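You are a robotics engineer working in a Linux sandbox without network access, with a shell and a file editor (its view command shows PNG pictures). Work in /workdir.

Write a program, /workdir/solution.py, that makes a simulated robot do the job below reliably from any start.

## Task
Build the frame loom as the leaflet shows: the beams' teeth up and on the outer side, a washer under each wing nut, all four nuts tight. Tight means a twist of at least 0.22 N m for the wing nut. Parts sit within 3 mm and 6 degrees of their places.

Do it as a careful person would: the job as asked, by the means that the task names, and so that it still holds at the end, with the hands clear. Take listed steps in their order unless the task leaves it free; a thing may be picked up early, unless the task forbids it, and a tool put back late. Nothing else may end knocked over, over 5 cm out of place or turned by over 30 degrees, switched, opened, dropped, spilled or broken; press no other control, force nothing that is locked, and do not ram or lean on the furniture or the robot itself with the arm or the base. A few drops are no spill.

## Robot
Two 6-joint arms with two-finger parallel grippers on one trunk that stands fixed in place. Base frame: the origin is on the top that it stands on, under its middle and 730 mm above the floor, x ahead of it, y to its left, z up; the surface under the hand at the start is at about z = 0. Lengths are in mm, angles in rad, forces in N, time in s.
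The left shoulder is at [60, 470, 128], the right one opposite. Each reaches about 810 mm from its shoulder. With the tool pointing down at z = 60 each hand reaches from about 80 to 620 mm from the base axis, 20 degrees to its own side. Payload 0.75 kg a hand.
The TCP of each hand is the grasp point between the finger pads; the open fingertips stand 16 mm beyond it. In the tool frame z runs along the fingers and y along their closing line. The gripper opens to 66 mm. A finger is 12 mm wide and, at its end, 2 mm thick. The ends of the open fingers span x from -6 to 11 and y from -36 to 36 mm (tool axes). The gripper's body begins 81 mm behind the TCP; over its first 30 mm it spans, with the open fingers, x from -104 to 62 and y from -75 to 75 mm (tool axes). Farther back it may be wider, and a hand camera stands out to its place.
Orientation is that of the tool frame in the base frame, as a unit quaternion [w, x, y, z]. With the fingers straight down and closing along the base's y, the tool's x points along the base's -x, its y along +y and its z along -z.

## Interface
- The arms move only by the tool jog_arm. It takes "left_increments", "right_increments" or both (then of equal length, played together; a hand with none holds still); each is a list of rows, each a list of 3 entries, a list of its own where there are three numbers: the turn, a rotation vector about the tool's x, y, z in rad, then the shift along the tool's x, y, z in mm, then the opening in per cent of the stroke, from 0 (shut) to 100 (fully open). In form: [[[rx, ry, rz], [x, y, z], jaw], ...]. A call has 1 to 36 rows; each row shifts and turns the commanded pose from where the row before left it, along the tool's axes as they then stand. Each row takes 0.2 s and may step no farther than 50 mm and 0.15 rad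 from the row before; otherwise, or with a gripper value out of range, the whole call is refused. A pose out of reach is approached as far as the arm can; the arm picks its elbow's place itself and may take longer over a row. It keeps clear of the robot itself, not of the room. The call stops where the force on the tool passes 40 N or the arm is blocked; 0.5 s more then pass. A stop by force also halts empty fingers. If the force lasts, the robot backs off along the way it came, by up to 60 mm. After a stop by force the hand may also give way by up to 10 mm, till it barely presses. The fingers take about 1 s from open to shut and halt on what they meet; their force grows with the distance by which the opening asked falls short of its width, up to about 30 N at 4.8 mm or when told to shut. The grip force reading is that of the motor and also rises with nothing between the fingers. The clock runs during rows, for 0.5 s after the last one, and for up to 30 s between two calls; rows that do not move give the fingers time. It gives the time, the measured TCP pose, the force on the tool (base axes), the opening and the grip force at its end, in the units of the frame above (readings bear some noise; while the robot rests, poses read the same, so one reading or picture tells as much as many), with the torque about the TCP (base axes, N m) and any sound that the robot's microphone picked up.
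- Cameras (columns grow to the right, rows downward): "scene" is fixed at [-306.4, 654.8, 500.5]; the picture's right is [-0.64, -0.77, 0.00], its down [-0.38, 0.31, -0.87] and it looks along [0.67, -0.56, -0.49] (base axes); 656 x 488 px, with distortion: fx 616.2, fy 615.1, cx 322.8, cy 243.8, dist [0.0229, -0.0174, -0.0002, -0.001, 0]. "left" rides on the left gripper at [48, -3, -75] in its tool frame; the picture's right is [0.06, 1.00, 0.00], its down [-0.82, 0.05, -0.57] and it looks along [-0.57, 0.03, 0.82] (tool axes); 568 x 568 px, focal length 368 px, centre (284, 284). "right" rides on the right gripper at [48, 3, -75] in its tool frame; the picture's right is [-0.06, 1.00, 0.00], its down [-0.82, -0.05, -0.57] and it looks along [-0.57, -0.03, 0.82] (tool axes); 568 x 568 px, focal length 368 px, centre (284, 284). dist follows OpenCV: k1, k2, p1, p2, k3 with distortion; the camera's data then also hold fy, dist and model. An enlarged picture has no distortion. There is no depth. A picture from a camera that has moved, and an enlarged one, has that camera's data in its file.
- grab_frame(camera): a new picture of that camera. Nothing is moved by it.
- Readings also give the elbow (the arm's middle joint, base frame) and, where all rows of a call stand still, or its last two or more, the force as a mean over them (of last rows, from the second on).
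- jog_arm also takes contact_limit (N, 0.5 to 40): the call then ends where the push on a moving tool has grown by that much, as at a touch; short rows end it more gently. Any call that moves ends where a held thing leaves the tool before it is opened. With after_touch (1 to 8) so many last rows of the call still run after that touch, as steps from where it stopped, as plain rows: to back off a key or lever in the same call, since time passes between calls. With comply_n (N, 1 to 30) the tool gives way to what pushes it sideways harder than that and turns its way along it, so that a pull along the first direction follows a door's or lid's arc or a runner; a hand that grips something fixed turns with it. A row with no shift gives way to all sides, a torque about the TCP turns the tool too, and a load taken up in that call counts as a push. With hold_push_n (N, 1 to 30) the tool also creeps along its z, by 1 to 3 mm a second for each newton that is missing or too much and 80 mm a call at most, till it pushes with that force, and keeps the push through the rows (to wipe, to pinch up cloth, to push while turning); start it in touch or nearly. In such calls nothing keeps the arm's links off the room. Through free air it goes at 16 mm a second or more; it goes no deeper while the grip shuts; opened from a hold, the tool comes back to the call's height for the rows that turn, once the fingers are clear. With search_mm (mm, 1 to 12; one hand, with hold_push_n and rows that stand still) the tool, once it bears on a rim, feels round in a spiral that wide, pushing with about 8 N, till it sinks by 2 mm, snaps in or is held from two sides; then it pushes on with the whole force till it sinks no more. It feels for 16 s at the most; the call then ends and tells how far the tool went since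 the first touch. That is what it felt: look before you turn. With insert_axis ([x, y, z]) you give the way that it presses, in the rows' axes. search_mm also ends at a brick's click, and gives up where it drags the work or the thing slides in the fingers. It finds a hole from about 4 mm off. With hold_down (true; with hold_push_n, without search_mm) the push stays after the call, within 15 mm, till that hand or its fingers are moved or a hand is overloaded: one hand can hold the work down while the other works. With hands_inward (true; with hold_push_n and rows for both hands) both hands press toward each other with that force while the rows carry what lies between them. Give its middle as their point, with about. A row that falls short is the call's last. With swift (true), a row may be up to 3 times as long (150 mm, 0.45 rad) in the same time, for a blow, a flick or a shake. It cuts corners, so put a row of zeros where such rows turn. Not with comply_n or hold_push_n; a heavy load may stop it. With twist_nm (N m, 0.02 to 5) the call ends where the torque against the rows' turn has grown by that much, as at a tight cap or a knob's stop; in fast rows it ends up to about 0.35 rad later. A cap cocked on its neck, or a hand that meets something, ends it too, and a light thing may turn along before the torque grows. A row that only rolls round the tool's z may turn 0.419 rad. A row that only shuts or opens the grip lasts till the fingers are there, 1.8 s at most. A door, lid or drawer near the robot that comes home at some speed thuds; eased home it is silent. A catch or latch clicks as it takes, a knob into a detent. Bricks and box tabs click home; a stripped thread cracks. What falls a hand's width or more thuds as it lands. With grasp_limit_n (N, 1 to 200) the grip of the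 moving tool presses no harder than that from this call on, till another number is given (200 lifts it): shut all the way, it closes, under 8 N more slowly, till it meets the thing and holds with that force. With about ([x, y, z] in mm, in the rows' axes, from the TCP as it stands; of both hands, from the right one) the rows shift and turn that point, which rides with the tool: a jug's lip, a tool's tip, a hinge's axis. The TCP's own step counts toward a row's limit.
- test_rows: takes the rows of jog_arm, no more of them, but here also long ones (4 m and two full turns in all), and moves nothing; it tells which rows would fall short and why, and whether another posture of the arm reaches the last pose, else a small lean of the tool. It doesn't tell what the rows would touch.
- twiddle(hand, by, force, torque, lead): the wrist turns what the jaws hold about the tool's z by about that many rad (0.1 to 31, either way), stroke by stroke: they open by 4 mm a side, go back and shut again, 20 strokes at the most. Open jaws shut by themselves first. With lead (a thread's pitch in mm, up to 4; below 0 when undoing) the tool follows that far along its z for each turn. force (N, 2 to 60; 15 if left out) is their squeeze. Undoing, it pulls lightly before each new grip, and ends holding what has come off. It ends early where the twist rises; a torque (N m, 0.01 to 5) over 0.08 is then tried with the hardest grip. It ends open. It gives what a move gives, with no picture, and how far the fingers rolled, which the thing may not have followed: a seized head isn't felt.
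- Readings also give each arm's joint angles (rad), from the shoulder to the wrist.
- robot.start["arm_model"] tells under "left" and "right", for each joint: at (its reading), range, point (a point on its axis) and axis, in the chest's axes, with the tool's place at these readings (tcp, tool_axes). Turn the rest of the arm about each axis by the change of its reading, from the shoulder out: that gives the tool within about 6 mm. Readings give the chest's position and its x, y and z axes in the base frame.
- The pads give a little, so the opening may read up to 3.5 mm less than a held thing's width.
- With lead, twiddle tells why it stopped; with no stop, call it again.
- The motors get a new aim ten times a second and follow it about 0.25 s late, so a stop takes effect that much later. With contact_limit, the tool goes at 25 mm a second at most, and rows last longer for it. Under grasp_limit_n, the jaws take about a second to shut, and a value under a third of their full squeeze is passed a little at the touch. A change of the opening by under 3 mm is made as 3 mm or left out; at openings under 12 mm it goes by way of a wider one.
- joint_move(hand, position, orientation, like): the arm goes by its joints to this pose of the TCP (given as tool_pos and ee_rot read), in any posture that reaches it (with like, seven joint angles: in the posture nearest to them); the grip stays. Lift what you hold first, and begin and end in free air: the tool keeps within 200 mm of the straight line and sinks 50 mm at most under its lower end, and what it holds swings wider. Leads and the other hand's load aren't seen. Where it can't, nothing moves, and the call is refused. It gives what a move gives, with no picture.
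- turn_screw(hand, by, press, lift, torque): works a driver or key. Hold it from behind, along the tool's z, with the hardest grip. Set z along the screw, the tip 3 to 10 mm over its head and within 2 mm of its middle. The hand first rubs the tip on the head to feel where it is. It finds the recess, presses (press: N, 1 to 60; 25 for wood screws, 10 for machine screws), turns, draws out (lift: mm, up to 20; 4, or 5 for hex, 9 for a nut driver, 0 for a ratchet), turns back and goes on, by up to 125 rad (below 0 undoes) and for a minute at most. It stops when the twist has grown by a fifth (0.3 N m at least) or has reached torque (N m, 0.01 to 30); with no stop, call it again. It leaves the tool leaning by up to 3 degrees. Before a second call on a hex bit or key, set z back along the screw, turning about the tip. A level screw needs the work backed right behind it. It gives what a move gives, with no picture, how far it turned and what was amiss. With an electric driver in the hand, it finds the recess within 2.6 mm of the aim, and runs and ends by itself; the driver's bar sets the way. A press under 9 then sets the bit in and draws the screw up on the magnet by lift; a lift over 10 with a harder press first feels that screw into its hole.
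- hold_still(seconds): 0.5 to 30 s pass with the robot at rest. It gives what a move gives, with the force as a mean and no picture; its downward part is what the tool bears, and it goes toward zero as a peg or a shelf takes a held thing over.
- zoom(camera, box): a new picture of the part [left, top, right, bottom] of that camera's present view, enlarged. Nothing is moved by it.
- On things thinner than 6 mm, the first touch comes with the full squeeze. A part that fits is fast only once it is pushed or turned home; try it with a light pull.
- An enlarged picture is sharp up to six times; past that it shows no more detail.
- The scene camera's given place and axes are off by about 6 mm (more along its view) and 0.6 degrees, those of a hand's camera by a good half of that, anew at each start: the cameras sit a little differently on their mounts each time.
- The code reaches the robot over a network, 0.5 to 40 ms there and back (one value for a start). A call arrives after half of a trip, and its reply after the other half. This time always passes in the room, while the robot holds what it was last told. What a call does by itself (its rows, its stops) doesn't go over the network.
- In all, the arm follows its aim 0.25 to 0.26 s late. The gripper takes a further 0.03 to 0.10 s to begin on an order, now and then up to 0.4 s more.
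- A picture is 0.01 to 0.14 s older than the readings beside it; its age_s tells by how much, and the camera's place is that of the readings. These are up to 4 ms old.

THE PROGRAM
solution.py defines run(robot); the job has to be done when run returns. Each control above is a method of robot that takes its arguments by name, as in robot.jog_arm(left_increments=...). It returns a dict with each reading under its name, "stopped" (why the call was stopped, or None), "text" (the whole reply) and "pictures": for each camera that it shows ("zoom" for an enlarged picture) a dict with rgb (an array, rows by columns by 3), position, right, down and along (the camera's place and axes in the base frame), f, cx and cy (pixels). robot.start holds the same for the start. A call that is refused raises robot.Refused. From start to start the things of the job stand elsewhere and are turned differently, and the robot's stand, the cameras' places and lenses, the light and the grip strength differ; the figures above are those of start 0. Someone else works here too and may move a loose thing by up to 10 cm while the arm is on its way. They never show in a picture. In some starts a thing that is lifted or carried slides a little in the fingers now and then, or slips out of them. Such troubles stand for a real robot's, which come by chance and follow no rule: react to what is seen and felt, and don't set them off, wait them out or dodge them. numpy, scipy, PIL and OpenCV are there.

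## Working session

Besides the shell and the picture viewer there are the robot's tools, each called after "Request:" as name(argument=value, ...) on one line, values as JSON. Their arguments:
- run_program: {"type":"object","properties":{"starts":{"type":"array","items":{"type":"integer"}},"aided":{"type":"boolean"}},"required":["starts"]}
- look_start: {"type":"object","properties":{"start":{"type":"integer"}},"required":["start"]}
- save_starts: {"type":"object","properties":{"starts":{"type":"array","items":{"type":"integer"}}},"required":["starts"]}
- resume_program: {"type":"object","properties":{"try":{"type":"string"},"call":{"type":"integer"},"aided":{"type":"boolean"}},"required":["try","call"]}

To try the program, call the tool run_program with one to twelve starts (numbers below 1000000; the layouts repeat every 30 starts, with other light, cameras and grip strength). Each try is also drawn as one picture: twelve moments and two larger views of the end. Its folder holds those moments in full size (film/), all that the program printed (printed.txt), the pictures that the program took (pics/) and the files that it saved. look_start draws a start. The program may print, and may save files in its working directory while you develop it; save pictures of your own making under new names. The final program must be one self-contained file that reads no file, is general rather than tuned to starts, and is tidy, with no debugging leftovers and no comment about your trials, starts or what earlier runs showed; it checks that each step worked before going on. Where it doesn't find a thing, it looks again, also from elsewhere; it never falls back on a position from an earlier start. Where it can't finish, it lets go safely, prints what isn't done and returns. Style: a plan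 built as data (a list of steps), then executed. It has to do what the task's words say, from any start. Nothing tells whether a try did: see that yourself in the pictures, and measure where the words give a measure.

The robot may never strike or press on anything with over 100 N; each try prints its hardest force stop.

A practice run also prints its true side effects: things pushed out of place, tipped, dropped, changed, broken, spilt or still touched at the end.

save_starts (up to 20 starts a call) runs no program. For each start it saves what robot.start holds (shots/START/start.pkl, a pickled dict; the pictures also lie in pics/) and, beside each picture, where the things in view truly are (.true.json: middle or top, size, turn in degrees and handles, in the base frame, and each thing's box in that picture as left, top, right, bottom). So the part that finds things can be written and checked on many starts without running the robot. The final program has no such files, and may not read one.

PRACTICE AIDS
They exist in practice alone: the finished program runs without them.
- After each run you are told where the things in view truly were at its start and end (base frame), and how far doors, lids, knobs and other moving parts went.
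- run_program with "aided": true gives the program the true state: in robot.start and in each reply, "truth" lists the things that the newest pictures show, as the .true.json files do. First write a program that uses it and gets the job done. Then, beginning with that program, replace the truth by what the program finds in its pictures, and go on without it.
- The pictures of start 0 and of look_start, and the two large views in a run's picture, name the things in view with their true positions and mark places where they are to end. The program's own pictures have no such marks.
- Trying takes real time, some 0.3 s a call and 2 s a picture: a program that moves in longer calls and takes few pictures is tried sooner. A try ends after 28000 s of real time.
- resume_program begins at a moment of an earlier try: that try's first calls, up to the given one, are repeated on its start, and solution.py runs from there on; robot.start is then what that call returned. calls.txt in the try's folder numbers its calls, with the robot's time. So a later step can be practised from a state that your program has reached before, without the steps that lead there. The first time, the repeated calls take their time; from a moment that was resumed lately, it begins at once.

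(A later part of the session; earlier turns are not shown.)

```bash
cd /workdir; grep -h "CONFIRM" runs/053_start99/printed.txt | tail -3 | cut -c1-200; ls runs/053_start99; cat dev/full.py; cat tools/sum.py | head -30; sed -n 140,506p src/60_hands.py
```

```text
calls.txt
film
film.png
fits
log.txt
pics
printed.txt
solution.py
state_0.pkl
state_1.pkl
state_10.pkl
state_11.pkl
state_12.pkl
state_13.pkl
state_14.pkl
state_15.pkl
state_2.pkl
state_3.pkl
state_4.pkl
state_5.pkl
state_6.pkl
state_7.pkl
state_8.pkl
state_9.pkl
exec(open('/workdir/dev/base.py').read())
RESUME=None
def run(robot):
    robot=SPY[0]=Spy(robot)
    if RESUME: job=load(Loom,robot,RESUME)
    else:
        job=Loom(robot);job.done=0;attempt(job,'survey',job.survey,[]);job.near=np.sign(job.frame.T[1,0]);save(job,'0')
        note('missing',[k.name for k in KINDS if job.missing(k)])
    steps=plan(job)
    for i,st in enumerate(steps):
        if i<job.done: continue
        note('STEP',st[0])
        if not attempt(job,*st): print('FAILED',st[0]);break
        job.done=i+1;save(job,str(i+1))
    attempt(job,'free',job.recover,[]);attempt(job,'retire',job.retire,[])
import sys,glob,re,collections
for r in sorted(glob.glob('/workdir/runs/%s_*'%sys.argv[1])):
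    L=open(r+'/log.txt').read().splitlines()
    pe=collections.defaultdict(list);n=0;tw=[];last=None
    for l in L:
        m=re.match(r'\d+ t\d+ PECK (.*?) \(',l)
        if m: n+=1;k=m.group(1)
        if ' CONFIRM' in l and n: pe[k].append(n);n=0
        if ' TWIST ' in l: last=(last or [])+[l.split()[4]]
        if ' CONFIRM' in l and last: tw.append('/'.join(last[-2:]));last=None
    c=lambda w:sum((' %s '%w) in l for l in L)
    print(r.split('/')[-1],L[-1].split()[:2],'pecks',' '.join(k.split()[-1]+':'+','.join(map(str,v)) for k,v in pe.items()),'| tw',' '.join(tw),'| stand',c('STAND'),'move',c('MOVE'),'drag',c('DRAG'),'trouble',c('TROUBLE'))
            self.pry(arm, view)

    def pry(self, arm, view):
        """Enlarges the specks in the view: a washer that has fallen may look as dull as the table, or stand on edge."""
        def odds(speck):
            point = view.ground(speck[1], 10)
            return speck[0] * on_bench(point) / (1 + min([norm(point - p) for p in lasts] + [300]) / 80)

        lasts = [washer.middle for washer in self.all(WASHER) if washer.lost]
        for speck in sorted(specks(view, self.featureless(view)), key=odds, reverse=True)[:5]:
            if self.missing(WASHER) and odds(speck) > 0:
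                point = view.ground(speck[1], 10)
                for f in self.detect_washer(arm.look([point], 24), point):
                    self.admit(WASHER, f)

    def search(self, kind):
        """Looks round till all things of the kind are known."""
        lost = [thing for thing in self.all(kind) if thing.lost]
        lookouts = self.lookouts(lost[0].middle if lost else (300, 0))
        first = len(lost[0].missed_at) % 3 if lost else 0
        for arm, T in lookouts[first:] + lookouts[:first]:
            if not self.missing(kind):
                return
            if not arm.held:
                self.travel(arm, T, STROKE)
                self.review(arm)
        for thing in lost:
            thing.tried['search'] += thing.lost

    def inspect(self, things):
        """Looks at each of the things anew, from near by."""
        for thing in things:
            arm, T = self.lookouts(thing.middle)[thing.tried[None] % 3]
            thing.tried[None] += 1
            self.travel(arm, T, STROKE)
            self.locate(arm, thing)

    def fit(self, thing, view, guesses, spread, mm):
        """Corrects the thing's pose by a picture; tells whether it was there."""
        f = best_fit(thing.shape, guesses, spread, view, mm, self.blockers(thing))
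        note('fit', view, thing, f)
        if f.share < 0.55 or f.firm < (0.15 if thing.kind is FRAME else 0.35) or f.count < 30:
            return False
        thing.attach(thing.parent, f.T)
        return True

    def locate(self, arm, thing):
        """Measures a thing that lies under the hand."""
        kind, was = thing.kind, thing.T
        up, tilt = (4, 6) if thing.propped else {WASHER: (0.1, 0.3), NUT: (0.3, 4)}.get(kind, (1, 0.3))
        spread = spread_of(4, up, tilt, 0.01 if kind is WASHER and not thing.propped else 5)
        arm.rest()
        view, guesses = arm.look(apply(was, thing.shape.tips), 10), [was]
        if kind is NUT:
            levels = {self.level_at(kind, view, view.pixels(thing.middle)[0], rim) for rim in (-20, 0, 20)}
            rests, free = kind.rests + kind.tumbles * thing.fell, self.unexplained(view, thing, BEARERS)
            guesses = [T for z in levels for T in match(view, kind, rests, thing.middle, free, z)] or guesses
            guesses += [was] * thing.propped
        if not self.fit(thing, view, guesses, spread, 5):
            thing.lost = True
            thing.missed_at.append(was)
            self.review(arm)
            raise Trouble('the %s is not where it was' % kind.name)
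        if kind is NUT and thing.T[:3, 0] @ was[:3, 0] < 0:
            thing.local = thing.local @ flat(0, 0, np.pi)
        if thing.T[2, 2] > np.cos(rad(8)) and not thing.propped:
            thing.local = pose(squared(thing.T), thing.T[:3, 3])
        if norm(gap(was, thing.T) / [20, 20, 20, 0.45, 0.45, 0.45]) > 1:
            thing.fell = True
            raise Trouble('the %s does not lie as it seemed to' % kind.name)

    def locate_held(self, arm):
        """Measures how the thing lies in the fingers, in which it may have slid; tells whether it was made out."""
        thing, axes = arm.held, np.kron(np.eye(2), arm.T[:3, :3])
        deep, roll, spin = {WASHER: (0.15, 1, 0.01), NUT: (2, 3, 5), BLOCK: (2, 0.5, 1)}.get(thing.kind, (2, 0.1, 1))
        tight = axes @ np.diag(np.r_[2, 0.4, deep, rad([roll, 4, spin])] ** 2) @ axes.T
        loose = axes @ np.diag(np.r_[8, 0.6, 4, rad([2 + roll, 15, 2 * spin])] ** 2) @ axes.T

        def glance(rim):
            return arm.look(apply(thing.T, thing.shape.tips), rim)

        if not self.fit(thing, glance(3), [thing.T], tight, 3.5):
            view, was = glance(20), thing.T
            slid = [nudge(was, axes @ np.r_[x, 0, 0, 0, rad(pitch), 0]) for x in (0, -8, 8) for pitch in (0, -20, 20)]
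            if thing.kind is NUT:
                pad = apply(inv(was) @ arm.T, PAD[:3, 3])
                slid += [was @ shift(*pad) @ flat(0, 0, rad(turn)) @ shift(*-pad) for turn in (-36, -18, 18, 36)]
            thing.attach(arm, best_fit(thing.shape, slid, loose, view, 9).T)
            if not self.fit(thing, glance(3), [thing.T], loose, 3.5):
                thing.attach(arm, was)
                return False
        note('in hand', thing.local)
        return True


# ---------------------------------------------------------------- picking up and putting down

HOVER = 45.0
RELAY = np.array([270.0, 0, 0])


class Hold:
    """A way to take a thing: the arm, one of its kind's grips, which way round, and the hand's pitch."""

    def __init__(self, arm, thing, grip, sense, pitch, perched=False):
        self.arm, self.thing, self.grip, self.sense, self.pitch, self.perched = arm, thing, grip, sense, pitch, perched
        self.key, self.jaw = (arm, grip, sense, np.sign(pitch)), grip.width + 14
        T = self.T
        self.cost = strain(arm, T, shift(z=HOVER) @ T) + abs(pitch) * 1.2
        self.rank = self.cost + 0.5 * grip.use + abs(grip.point[1]) / 150 + thing.tried[self.key]
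        if thing.kind is WASHER:
            self.rank += 3 * abs(thing.T[2, :3] @ grip.axis)
        if thing.kind is NUT and not thing.upright:
            touches = apply(thing.T, grip.point + np.outer((-0.5, 0.5), grip.width * grip.axis))
            self.rank += 0.25 * max(0, lowest(thing.shape, thing.T) + 8 - touches[:, 2].min())

    @property
    def press(self):
        """How far the fingertips aim below the ground, to be sure of a washer that lies flat."""
        return 2.6 * (self.thing.kind is WASHER and not self.perched)

    @property
    def T(self):
        thing, place = self.thing, self.thing.T
        across = unit(self.sense * place[:3, :3] @ self.grip.axis * [1, 1, thing.kind is not NUT])
        down = unit(across * across[2] - EZ)
        R = np.c_[np.cross(across, down), across, down] @ rot_y(self.pitch)
        T = pose(R, apply(place, self.grip.point)) @ inv(self.grip.pad)
        sunk = lowest(thing.shape, place) - lowest(hand_shape(self.grip.width + 4, False), T)
        if thing.kind is WASHER:
            return shift(z=(sunk - self.press) * (not self.perched)) @ T
        return shift(z=sunk + 1 if thing.kind is NUT and not thing.upright else max(0, sunk + 1)) @ T

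    @property
    def local(self):
        return inv(self.T) @ self.thing.T


class Hands(Eyes):
    """Carries things from place to place."""

    def holds(self, arms, thing, use, pitches=(0,)):
        """The ways in which the arms reach the thing; the easy ones, and those not yet tried, first."""
        up, base = thing.T[2, :3], self.perch(thing)
        grips = [grip for grip in thing.kind.grips
                 if use in (grip.use, MOVING) and abs(up @ grip.axis) < 0.72 and up[0] * grip.point[0] > -6]
        if base:
            thing.local, grips = pose(base.T[:3, :3], thing.T[:3, 3]), grips[:1]
        ways = [Hold(arm, thing, grip, sense, rad(pitch), bool(base))
                for grip, arm, sense, pitch in product(grips, arms, (1, -1), pitches)]
        return sorted((hold for hold in ways if hold.cost < np.inf), key=lambda hold: hold.rank)

    def admits(self, T, jaw, width, skip):
        """Whether there is room for the hand to come down to T and shut there."""
        hand = hand_shape(round(jaw))
        return apply(T, hand.tips)[hand.tips[:, 2] < -60, 2].min() > 8 and all(
            self.clearance(shape, shift(z=up) @ T, skip, 3) > 1.5
            for shape, up in ((hand, 2), (hand_shape(width), 2), (hand, 20), (hand, HOVER)))

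    def fits_in(self, hold, skip=()):
        """Whether there is room for the hold, with the fingers opened a little less if need be."""
        for spare in (14, 9, 6):
            hold.jaw = hold.grip.width + spare
            if self.admits(shift(z=hold.press) @ hold.T, hold.jaw, hold.grip.width, [hold.thing, *skip]):
                return True
        return False

    def lower(self, arm, T, last=(6, 2, 0)):
        """Comes down on T in shorter and shorter steps, each of which corrects the one before."""
        arm.line(shift(z=13) @ T, 15)
        for up in last:
            arm.creep(shift(z=up) @ T, TIP)

    def align(self, arm, T, last, points, aside, up=np.inf):
        """Comes down on T, anew while these points of the hand end too far aside, or too high or low."""
        for tried in range(4):
            if tried:
                arm.line(shift(z=21) @ T, 10)
            self.lower(arm, T, last)
            miss = apply(arm.T, points) - apply(T, points) - last[-1] * EZ
            note('ALIGN', norm(miss[:, :2], axis=1).max(), miss[:, 2].mean())
            if norm(miss[:, :2], axis=1).max() < aside and abs(miss[:, 2].mean()) < up:
                break

    def pick(self, hold):
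        arm, thing, width = hold.arm, hold.thing, hold.grip.width
        thing.tried[hold.key] += 1
        self.travel(arm, shift(z=HOVER) @ hold.T, min(STROKE, width + 30))
        self.locate(arm, thing)
        if strain(arm, hold.T) == np.inf or not self.fits_in(hold):
            raise Trouble('there is no room to take the %s' % thing.kind.name)
        arm.line(shift(z=27) @ hold.T, jaw=hold.jaw)
        aside, up = (1.4, 1.5) if hold.perched else (2.5, np.inf)
        self.align(arm, hold.T, (6, 2, 0), [TIP], aside, up)
        note('grip error', inv(hold.T) @ arm.T)
        arm.grip(0)
        note('opening', arm.opening, width)
        if not width - 4.5 < arm.opening < width + 1.5:
            arm.grip(hold.jaw)
            arm.line(shift(z=HOVER) @ arm.T)
            thing.lost = thing.propped
            raise Trouble('the fingers missed the %s' % thing.kind.name)
        local = inv(arm.T) @ thing.T
        point, across = apply(local, hold.grip.point), local[:3, :3] @ hold.grip.axis
        turn = np.cross(across, EY) * np.sign(across[1]) * (thing.kind is not NUT)
        thing.parent, thing.local = arm, pose(rot(turn), point * [1, 0, 1]) @ shift(*-point) @ local
        arm.held, arm.width, thing.propped, thing.missed_at = thing, arm.opening, False, []

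    def release(self, arm, parent=None, spare=12):
        thing, arm.held = arm.held, None
        thing.attach(parent, thing.T)
        arm.settle()
        arm.grip(min(STROKE, arm.opening + spare))
        if abs(arm.T[2, 1]) > 0.55:
            arm.line(arm.T @ shift(z=-25), 8)
        arm.line(shift(z=HOVER) @ arm.T, 20)

    def put(self, arm, place, base=None):
        """Sets what the hand holds down at this pose, on the table or on base."""
        thing = arm.held
        T = place @ inv(thing.local)
        back = T[:3, :3] @ [-0.35, 0, -1]
        vantage = shift(*22 * back / back[2]) @ T
        sees = base and strain(arm, vantage) < 2.5 and self.room(arm, vantage, arm.opening, 7) > 6
        self.travel(arm, vantage if sees else shift(z=22) @ T)
        arm.rest()
        self.locate_held(arm)
        if base:
            on_base = inv(base.T) @ place
            self.locate(arm, base)
            place = base.T @ on_base
            arm.line(shift(z=20) @ place @ inv(thing.local))
            self.align(arm, place @ inv(thing.local), (6, 2, -0.5), [TIP], 1.1, 1.8)
        else:
            T = turned_like(place, thing.T) @ inv(thing.local)
            self.lower(arm, shift(z=max(0, -lowest(hand_shape(round(arm.width)), T)) - 1.2) @ T, (4, 0))
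        self.release(arm)
        thing.attach(None, place if base else settled(thing.shape, thing.T))

    def carry(self, hold, place):
        """Picks the thing up and sets it down at this pose, but for a turn that it takes in the fingers."""
        hand = place @ inv(hold.local)
        self.pick(hold)
        self.put(hold.arm, turned_like(place, hand @ hold.thing.local))

    def berths(self, thing, attitude, near, reserved):
        """Free places for the thing in this attitude, at any yaw; those near the point and with much room first."""
        spare, shape = self.floor_plan(thing, reserved), thing.shape
        cells = np.stack(np.meshgrid(*[np.arange(*span, 12.0) for span in np.transpose(FLOOR)], 0), -1).reshape(-1, 3)
        cells = cells[spare(cells) > 20]
        places = []
        for turn in range(-180, 180, 30):
            rest = grounded(shape, pose(rot_z(rad(turn)) @ attitude) @ shift(*-shape.middle))
            room = spare(cells[:, None] + apply(rest, shape.skin[::len(shape.skin) // 60 + 1])).min(1)
            cost = norm((cells - near)[:, :2], axis=1) + 3 * np.maximum(0, 28 - room) + abs(turn) / 6
            places += [(cost[i], cells[i], rest) for i in np.nonzero(room > 13)[0]]
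        for _, cell, rest in sorted(places, key=lambda place: place[0])[:900]:
            yield shift(*cell) @ rest

    def berth(self, arm, thing, local, width, attitude, near, wanted, reserved=()):
        """The best of the berths at which the arm can set the thing down, held so, and which is wanted."""
        for place in self.berths(thing, attitude, near, reserved):
            T = place @ inv(local)
            if strain(arm, T, shift(z=HOVER) @ T) < 1.2:
                if wanted(Thing(thing.kind, settled(thing.shape, place))) and self.admits(T, width + 12, width, [thing]):
                    return place
        return None

    def move(self, thing, near, wanted, reserved=(), attitude=None):
        """Takes the thing to a berth near the point; tells whether there was a way."""
        attitude = squared(thing.T) if attitude is None else attitude
        for hold in self.holds(self.arms, thing, MOVING, (0, -20, 20, -36, 36)):
            if hold.cost < 3.5 and self.fits_in(hold):
                place = self.berth(hold.arm, thing, hold.local, hold.grip.width, attitude, near, wanted, reserved)
                if place is not None:
                    note('MOVE', thing, hold.arm.side, thing.middle, '->', place)
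                    self.carry(hold, place)
                    return True
        return False

    def slants(self, thing, skip=()):
        """Holds of a thing on its side by which it can be stood up, each with the attitude that it then gets."""
        ways = self.holds(self.arms, thing, TURNING, (-36, -29, 29, 36))
        for hold in sorted(ways, key=lambda hold: hold.rank - abs(hold.pitch) * 3):
            R = (pointing((0, 0, 0), 0) @ hold.local)[:3, :3]
            R = rot(unit(np.cross(R[:, 2], EZ)) * min(np.arccos(R[2, 2]), rad(38))) @ R
            if hold.cost < 2.2 and R[2, 2] > np.cos(rad(26 if thing.kind is NUT else 20)) and self.fits_in(hold, skip):
                yield hold, R

    def stand_up(self, thing, near, wanted):
        """Sets a thing that lies on its side upright near the point; tells whether there was a way."""
        for hold, attitude in self.slants(thing):
            place = self.berth(hold.arm, thing, hold.local, hold.grip.width, attitude, near, wanted)
            if place is not None:
                note('STAND', thing, hold.arm.side, deg(hold.pitch), deg(np.arccos(attitude[2, 2])), 'grip', thing.kind.grips.index(hold.grip), apply(thing.T, hold.grip.point), '->', place)
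                self.carry(hold, place)
                return True
        return False

    def roll_over(self, thing, near):
        """Sets a tumbled thing on an edge from which it falls nearer to upright; tells whether there was a way."""
        thing.lost = self.move(thing, near, lambda _: True, attitude=thing.kind.brink(thing.T))
        return thing.lost

    def ways_out(self, thing):
        """Shifts by which the thing slides freely to where it can be taken, short ones first, and where it ends."""
        def room(step, up):
            return self.clearance(thing.shape, shift(*step + up * EZ) @ thing.T, [thing], 2)

        least = room(np.zeros(3), 2) - 0.7
        for far, angle in product((20, 35, 50, 70), range(0, 360, 30)):
            step = far * rot_z(rad(angle + 13 * thing.tried[None]))[:, 0]
            if all(room(step * part, 2) > least for part in np.linspace(0, 1, far // 4)):
                there = Thing(thing.kind, shift(*step) @ thing.T)
                if room(step, -2) > 0:
                    there.local = settled(thing.shape, there.T)
                if any(self.fits_in(hold, [thing]) for hold in self.holds(self.arms, there, MOVING) if hold.cost < 1.5):
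                    yield step, there.T

    def drag(self, thing):
        """Draws a thing out of a tight place, with shut fingers on top of it; tells whether there was a way."""
        def touch(R, aside):
            T = pose(R, apply(thing.T, thing.kind.grips[0].point) + aside + 20 * EZ) @ shift(*-TIP)
            while thing.shape.distance(apply(inv(thing.T) @ T, tips), 1) > 0.2 and apply(T, TIP)[2] > 0:
                T = shift(z=-0.3) @ T
            return T

        tips = np.array([(x, y, 16) for x in np.linspace(-1.9, 8.2, 7) for y in (-3, 3)])
        for step, end in islice(self.ways_out(thing), 8):
            for pitch, aside, arm, yaw in product((0, -20, 20), (0, 4.5), self.arms, range(0, 360, 30)):
                R = pointing((0, 0, 0), heading(arm, thing.middle) + rad(yaw), rad(pitch))[:3, :3]
                if strain(arm, *(pose(R, thing.middle + s) for s in (0, step, HOVER * EZ))) < 1.2:
                    T = touch(R, aside * unit(step))
                    if all(self.admits(shift(*step * part) @ T, 5, 5, [thing]) for part in (0, 0.3, 0.6, 1)):
                        note('DRAG', thing, arm.side, thing.middle, step)
                        self.travel(arm, shift(z=HOVER) @ T, 50)
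                        self.locate(arm, thing)
                        T = shift(z=-2.5) @ touch(R, aside * unit(step))
                        arm.grip(5)
                        self.lower(arm, T)
                        arm.line(shift(*step) @ T, 4, learn=False)
                        arm.line(shift(z=HOVER) @ arm.T, 20)
                        thing.local = end
                        return True
        return False

    def set_aside(self, arm, near):
        thing = arm.held
        for attitude in squared(thing.T), (pointing((0, 0, 0), 0) @ thing.local)[:3, :3]:
            place = self.berth(arm, thing, thing.local, round(arm.width), attitude, near, lambda _: True)
            if place is not None:
                return self.put(arm, place)
        raise Trouble('there is no room to set the %s down' % thing.kind.name)

    def empty(self, arm):
        """Lifts the hand clear after a mishap, and sets down what it may still hold."""
        thing = arm.held
        arm.settle()
        if thing and (thing.kind is FRAME or abs(arm.opening - arm.width) > 5):
            thing.attach(None, grounded(thing.shape, thing.T))
            arm.held, thing.lost = None, True
        if not arm.held:
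            arm.grip(np.clip(arm.opening + 12, 26, STROKE))
        above = self.over(arm, arm.T, min(lowest(hand_shape(STROKE), arm.T) + 40, 75))
        arm.swing(arm.q - 0.15 * np.eye(6)[1] if above is None else above, 15)
        if arm.held:
            self.set_aside(arm, thing.middle)
```

```bash
cd /workdir; grep -H "CONFIRM.*heddle bar" runs/05[0-3]_start*/log.txt runs/04[0-9]_start*/log.txt | cut -c6-190 | tail -60; echo; awk '/STEP heddle bar/{f=1} f' runs/053_start99/log.txt | cut -c1-220
```

```text
051_start87/log.txt:1210 t1624 CONFIRM heddle bar True (0.3 1.5 -0.1|0.2 0.0 -0.1) 40.00
051_start88/log.txt:1253 t1782 CONFIRM heddle bar True (0.0 0.6 -0.0|0.1 -0.0 -0.1) 40.00
051_start89/log.txt:1215 t1626 CONFIRM heddle bar True (-0.4 0.7 0.0|0.0 0.0 -0.0) 40.00
051_start90/log.txt:1319 t1889 CONFIRM heddle bar True (0.8 1.8 -0.1|0.2 0.0 0.1) 40.00
051_start91/log.txt:1232 t1653 CONFIRM heddle bar True (1.0 1.4 -0.0|0.2 0.0 -0.1) 40.00
051_start92/log.txt:1284 t1703 CONFIRM heddle bar True (-0.6 1.6 0.0|0.3 -0.1 -0.3) 40.00
051_start93/log.txt:1199 t1605 CONFIRM heddle bar True (-0.3 1.2 0.1|0.2 -0.0 0.2) 40.00
051_start94/log.txt:1314 t1766 CONFIRM heddle bar True (0.1 0.7 0.0|0.2 -0.0 -0.2) 40.00
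051_start95/log.txt:1402 t1828 CONFIRM heddle bar True (-1.1 0.5 0.1|0.1 -0.1 0.2) 40.00
051_start96/log.txt:1321 t1780 CONFIRM heddle bar True (-0.3 0.9 0.1|0.1 -0.0 -0.1) 40.00
051_start97/log.txt:1127 t1596 CONFIRM heddle bar True (0.3 0.6 -0.0|0.1 0.0 -0.1) 40.00
051_start98/log.txt:1345 t1799 CONFIRM heddle bar True (-0.4 -0.7 0.0|-0.1 0.0 0.1) 40.00
053_start103/log.txt:1486 t1948 CONFIRM heddle bar True (0.6 1.3 -0.0|0.2 0.0 0.1) 40.00
053_start108/log.txt:1232 t1661 CONFIRM heddle bar True (0.5 1.3 0.1|0.0 0.1 -0.2) 40.00
053_start133/log.txt:1165 t1575 CONFIRM heddle bar True (-0.3 1.6 -0.1|0.3 -0.0 -0.1) 40.00
053_start135/log.txt:2354 t2940 CONFIRM heddle bar True (0.2 0.8 -0.1|0.1 -0.0 0.3) 40.00
053_start138/log.txt:1177 t1580 CONFIRM heddle bar True (0.2 1.4 -0.0|0.2 0.0 0.3) 40.00
053_start163/log.txt:1363 t1840 CONFIRM heddle bar True (-0.3 0.1 0.0|-0.0 -0.0 -0.4) 40.00
053_start168/log.txt:1145 t1566 CONFIRM heddle bar True (-0.9 0.4 -0.0|0.1 0.0 -0.0) 40.00
053_start99/log.txt:1157 t1556 CONFIRM heddle bar True (-0.6 1.0 -0.0|0.2 0.0 -0.0) 40.00
044_start57/log.txt:1237 t1743 CONFIRM heddle bar True (-0.0 1.3 -0.0|0.1 -0.0 -0.2) 40.00
044_start58/log.txt:1203 t1655 CONFIRM heddle bar True (0.3 0.8 -0.0|0.1 0.0 -0.2) 40.00
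044_start59/log.txt:1213 t1633 CONFIRM heddle bar True (-0.5 0.6 -0.0|0.1 -0.0 -0.1) 40.00
044_start60/log.txt:1191 t1665 CONFIRM heddle bar True (0.1 1.0 0.0|0.2 -0.1 -0.2) 40.00
044_start61/log.txt:1128 t1531 CONFIRM heddle bar True (0.3 1.4 0.0|0.2 0.0 -0.2) 40.00
044_start62/log.txt:1213 t1615 CONFIRM heddle bar True (0.3 0.7 0.0|0.2 0.0 -0.1) 40.00
044_start63/log.txt:1121 t1527 CONFIRM heddle bar True (-0.4 1.1 0.1|0.1 -0.1 0.1) 40.00
044_start64/log.txt:1186 t1635 CONFIRM heddle bar True (0.3 -0.0 0.1|0.0 0.0 0.3) 40.00
044_start65/log.txt:1187 t1611 CONFIRM heddle bar True (-0.4 1.1 0.1|0.1 0.0 0.2) 40.00
044_start66/log.txt:1181 t1614 CONFIRM heddle bar True (-1.0 1.1 0.1|0.2 -0.0 -0.0) 40.00
044_start67/log.txt:1142 t1658 CONFIRM heddle bar True (0.2 1.0 0.1|0.3 -0.0 -0.2) 40.00
044_start68/log.txt:1548 t2138 CONFIRM heddle bar True (0.6 1.6 0.0|0.2 0.0 -0.1) 40.00
045_start69/log.txt:1160 t1543 CONFIRM heddle bar True (-0.2 0.9 -0.1|0.1 -0.0 0.3) 40.00
045_start70/log.txt:1214 t1568 CONFIRM heddle bar True (1.1 0.2 0.0|-0.0 0.1 -0.1) 40.00
045_start71/log.txt:1304 t1674 CONFIRM heddle bar True (0.8 -0.0 -0.0|-0.1 0.1 -0.1) 40.00
045_start72/log.txt:1187 t1575 CONFIRM heddle bar True (0.6 1.3 -0.0|0.0 0.0 -0.1) 40.00
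045_start73/log.txt:1177 t1540 CONFIRM heddle bar True (-0.2 0.2 -0.0|-0.1 0.0 0.1) 40.00
045_start75/log.txt:1166 t1542 CONFIRM heddle bar True (0.1 1.2 0.0|0.1 0.0 -0.3) 40.00
045_start76/log.txt:1195 t1564 CONFIRM heddle bar True (0.3 0.9 -0.0|0.1 -0.0 0.2) 40.00
045_start77/log.txt:1207 t1565 CONFIRM heddle bar True (-0.4 0.9 -0.0|0.1 -0.0 -0.5) 40.00
045_start78/log.txt:1194 t1661 CONFIRM heddle bar True (0.4 0.1 0.0|0.0 0.0 0.1) 40.00
045_start79/log.txt:1352 t1831 CONFIRM heddle bar True (0.4 0.9 -0.0|0.1 -0.0 -0.4) 40.00
045_start80/log.txt:1163 t1536 CONFIRM heddle bar True (-0.2 1.5 -0.0|0.1 -0.0 -0.1) 40.00

1128 t1525 STEP heddle bar
1128 t1525 travel left (399.8 488.9 68.0|9.8 179.7 0.0) room 14.00 3
1133 t1531 fit heddle bar share 0.91 firm 0.91 247 [-0.36 0.17 -0.10 0.04 0.10 0.00]
1136 t1535   creep [0.84 0.33 -7.21 0.09 -0.34 0.11] -> [0.11 0.12 -1.06 -0.02 -0.22 0.12] lag [-0.07 0.79 -0.14 1.31 -0.43 -0.55] [0.00 1.00 1.00 1.00 -1.00 -1.00]
1137 t1536   creep [0.11 0.12 -5.06 -0.02 -0.22 0.12] -> [-0.14 0.14 -0.11 0.12 0.35 0.12] lag [-0.00 0.98 -0.39 1.33 -0.03 -0.85] [1.00 1.00 1.00 -1.00 -1.00 -1.00]
1138 t1537   creep [-0.14 0.14 -2.11 0.12 0.35 0.12] -> [0.15 -0.59 -0.53 -0.10 0.36 0.12] lag [0.01 1.19 -0.57 1.26 0.16 -0.81] [1.00 1.00 1.00 1.00 -1.00 -1.00]
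1138 t1537 ALIGN 0.61 0.53
1138 t1537 grip error (0.3 0.5 -0.5|-0.1 -0.4 0.1)
1139 t1538 opening 15.00 16
1139 t1538 travel left (316.8 216.5 100.7|-7.5 -179.8 0.5) room 14.00 3
1144 t1543 fit heddle bar share 0.75 firm 0.73 172 [1.23 0.01 0.06 0.02 0.31 0.09]
1144 t1543 in hand (0.6 0.1 22.3|-127.3 -127.1 0.2)
1145 t1543 fit frame share 0.90 firm 0.66 163 [-0.02 -0.16 -0.03 0.33 0.10 0.00]
1148 t1546   creep [-2.46 0.10 -5.99 0.15 -0.03 -0.08] -> [0.19 -0.12 0.69 0.15 -0.14 -0.08] lag [-0.50 0.81 0.29 0.29 -0.34 0.07] [-1.00 1.00 1.00 1.00 -1.00 -1.00]
1149 t1548   creep [0.19 -0.12 -2.31 0.15 -0.14 -0.08] -> [0.45 0.04 -0.12 -0.06 0.09 -0.07] lag [-0.40 0.90 0.19 0.18 -0.29 0.29] [-1.00 1.00 1.00 1.00 -1.00 -1.00]
1150 t1549   creep [0.45 0.04 -2.32 -0.06 0.09 -0.07] -> [0.38 0.50 0.49 -0.18 -0.02 -0.07] lag [-0.33 0.78 0.25 0.22 -0.36 0.91] [-1.00 1.00 1.00 1.00 -1.00 1.00]
1150 t1549 ALIGN 0.74 -0.49
1151 t1551   creep [0.38 0.50 -6.81 -0.18 -0.02 -0.07] -> [-0.54 0.23 -0.64 -0.29 0.10 0.16] lag [-0.35 0.67 0.54 0.22 -0.63 0.74] [-1.00 1.00 1.00 1.00 -1.00 1.00]
1151 t1551 PECK heddle bar (0, 0) 4.36 [-0.40 0.00 0.10]
1152 t1553   creep [-0.54 0.23 -12.64 -0.29 0.10 0.16] -> [0.19 0.69 -1.32 0.08 0.43 0.17] lag [-0.29 0.95 0.39 0.12 -0.37 0.10] [-1.00 1.00 1.00 -1.00 -1.00 -1.00]
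1152 t1553 HOME 0 0.32 [0.60 1.30 3.30]
1157 t1556 fit frame share 0.96 firm 0.95 163 [0.15 0.01 -0.57 0.01 -0.05 0.03]
1157 t1556 fit heddle bar share 0.91 firm 0.90 174 [-1.03 -0.54 -0.01 0.01 0.15 -0.02]
1157 t1556 CONFIRM heddle bar True (-0.6 1.0 -0.0|0.2 0.0 -0.0) 40.00
1157 t1556 SAVED 15 cpu 38 rss 198
1157 t1556 travel left (260.0 470.0 230.0|0.0 -180.0 0.0) room 14.00 1
```

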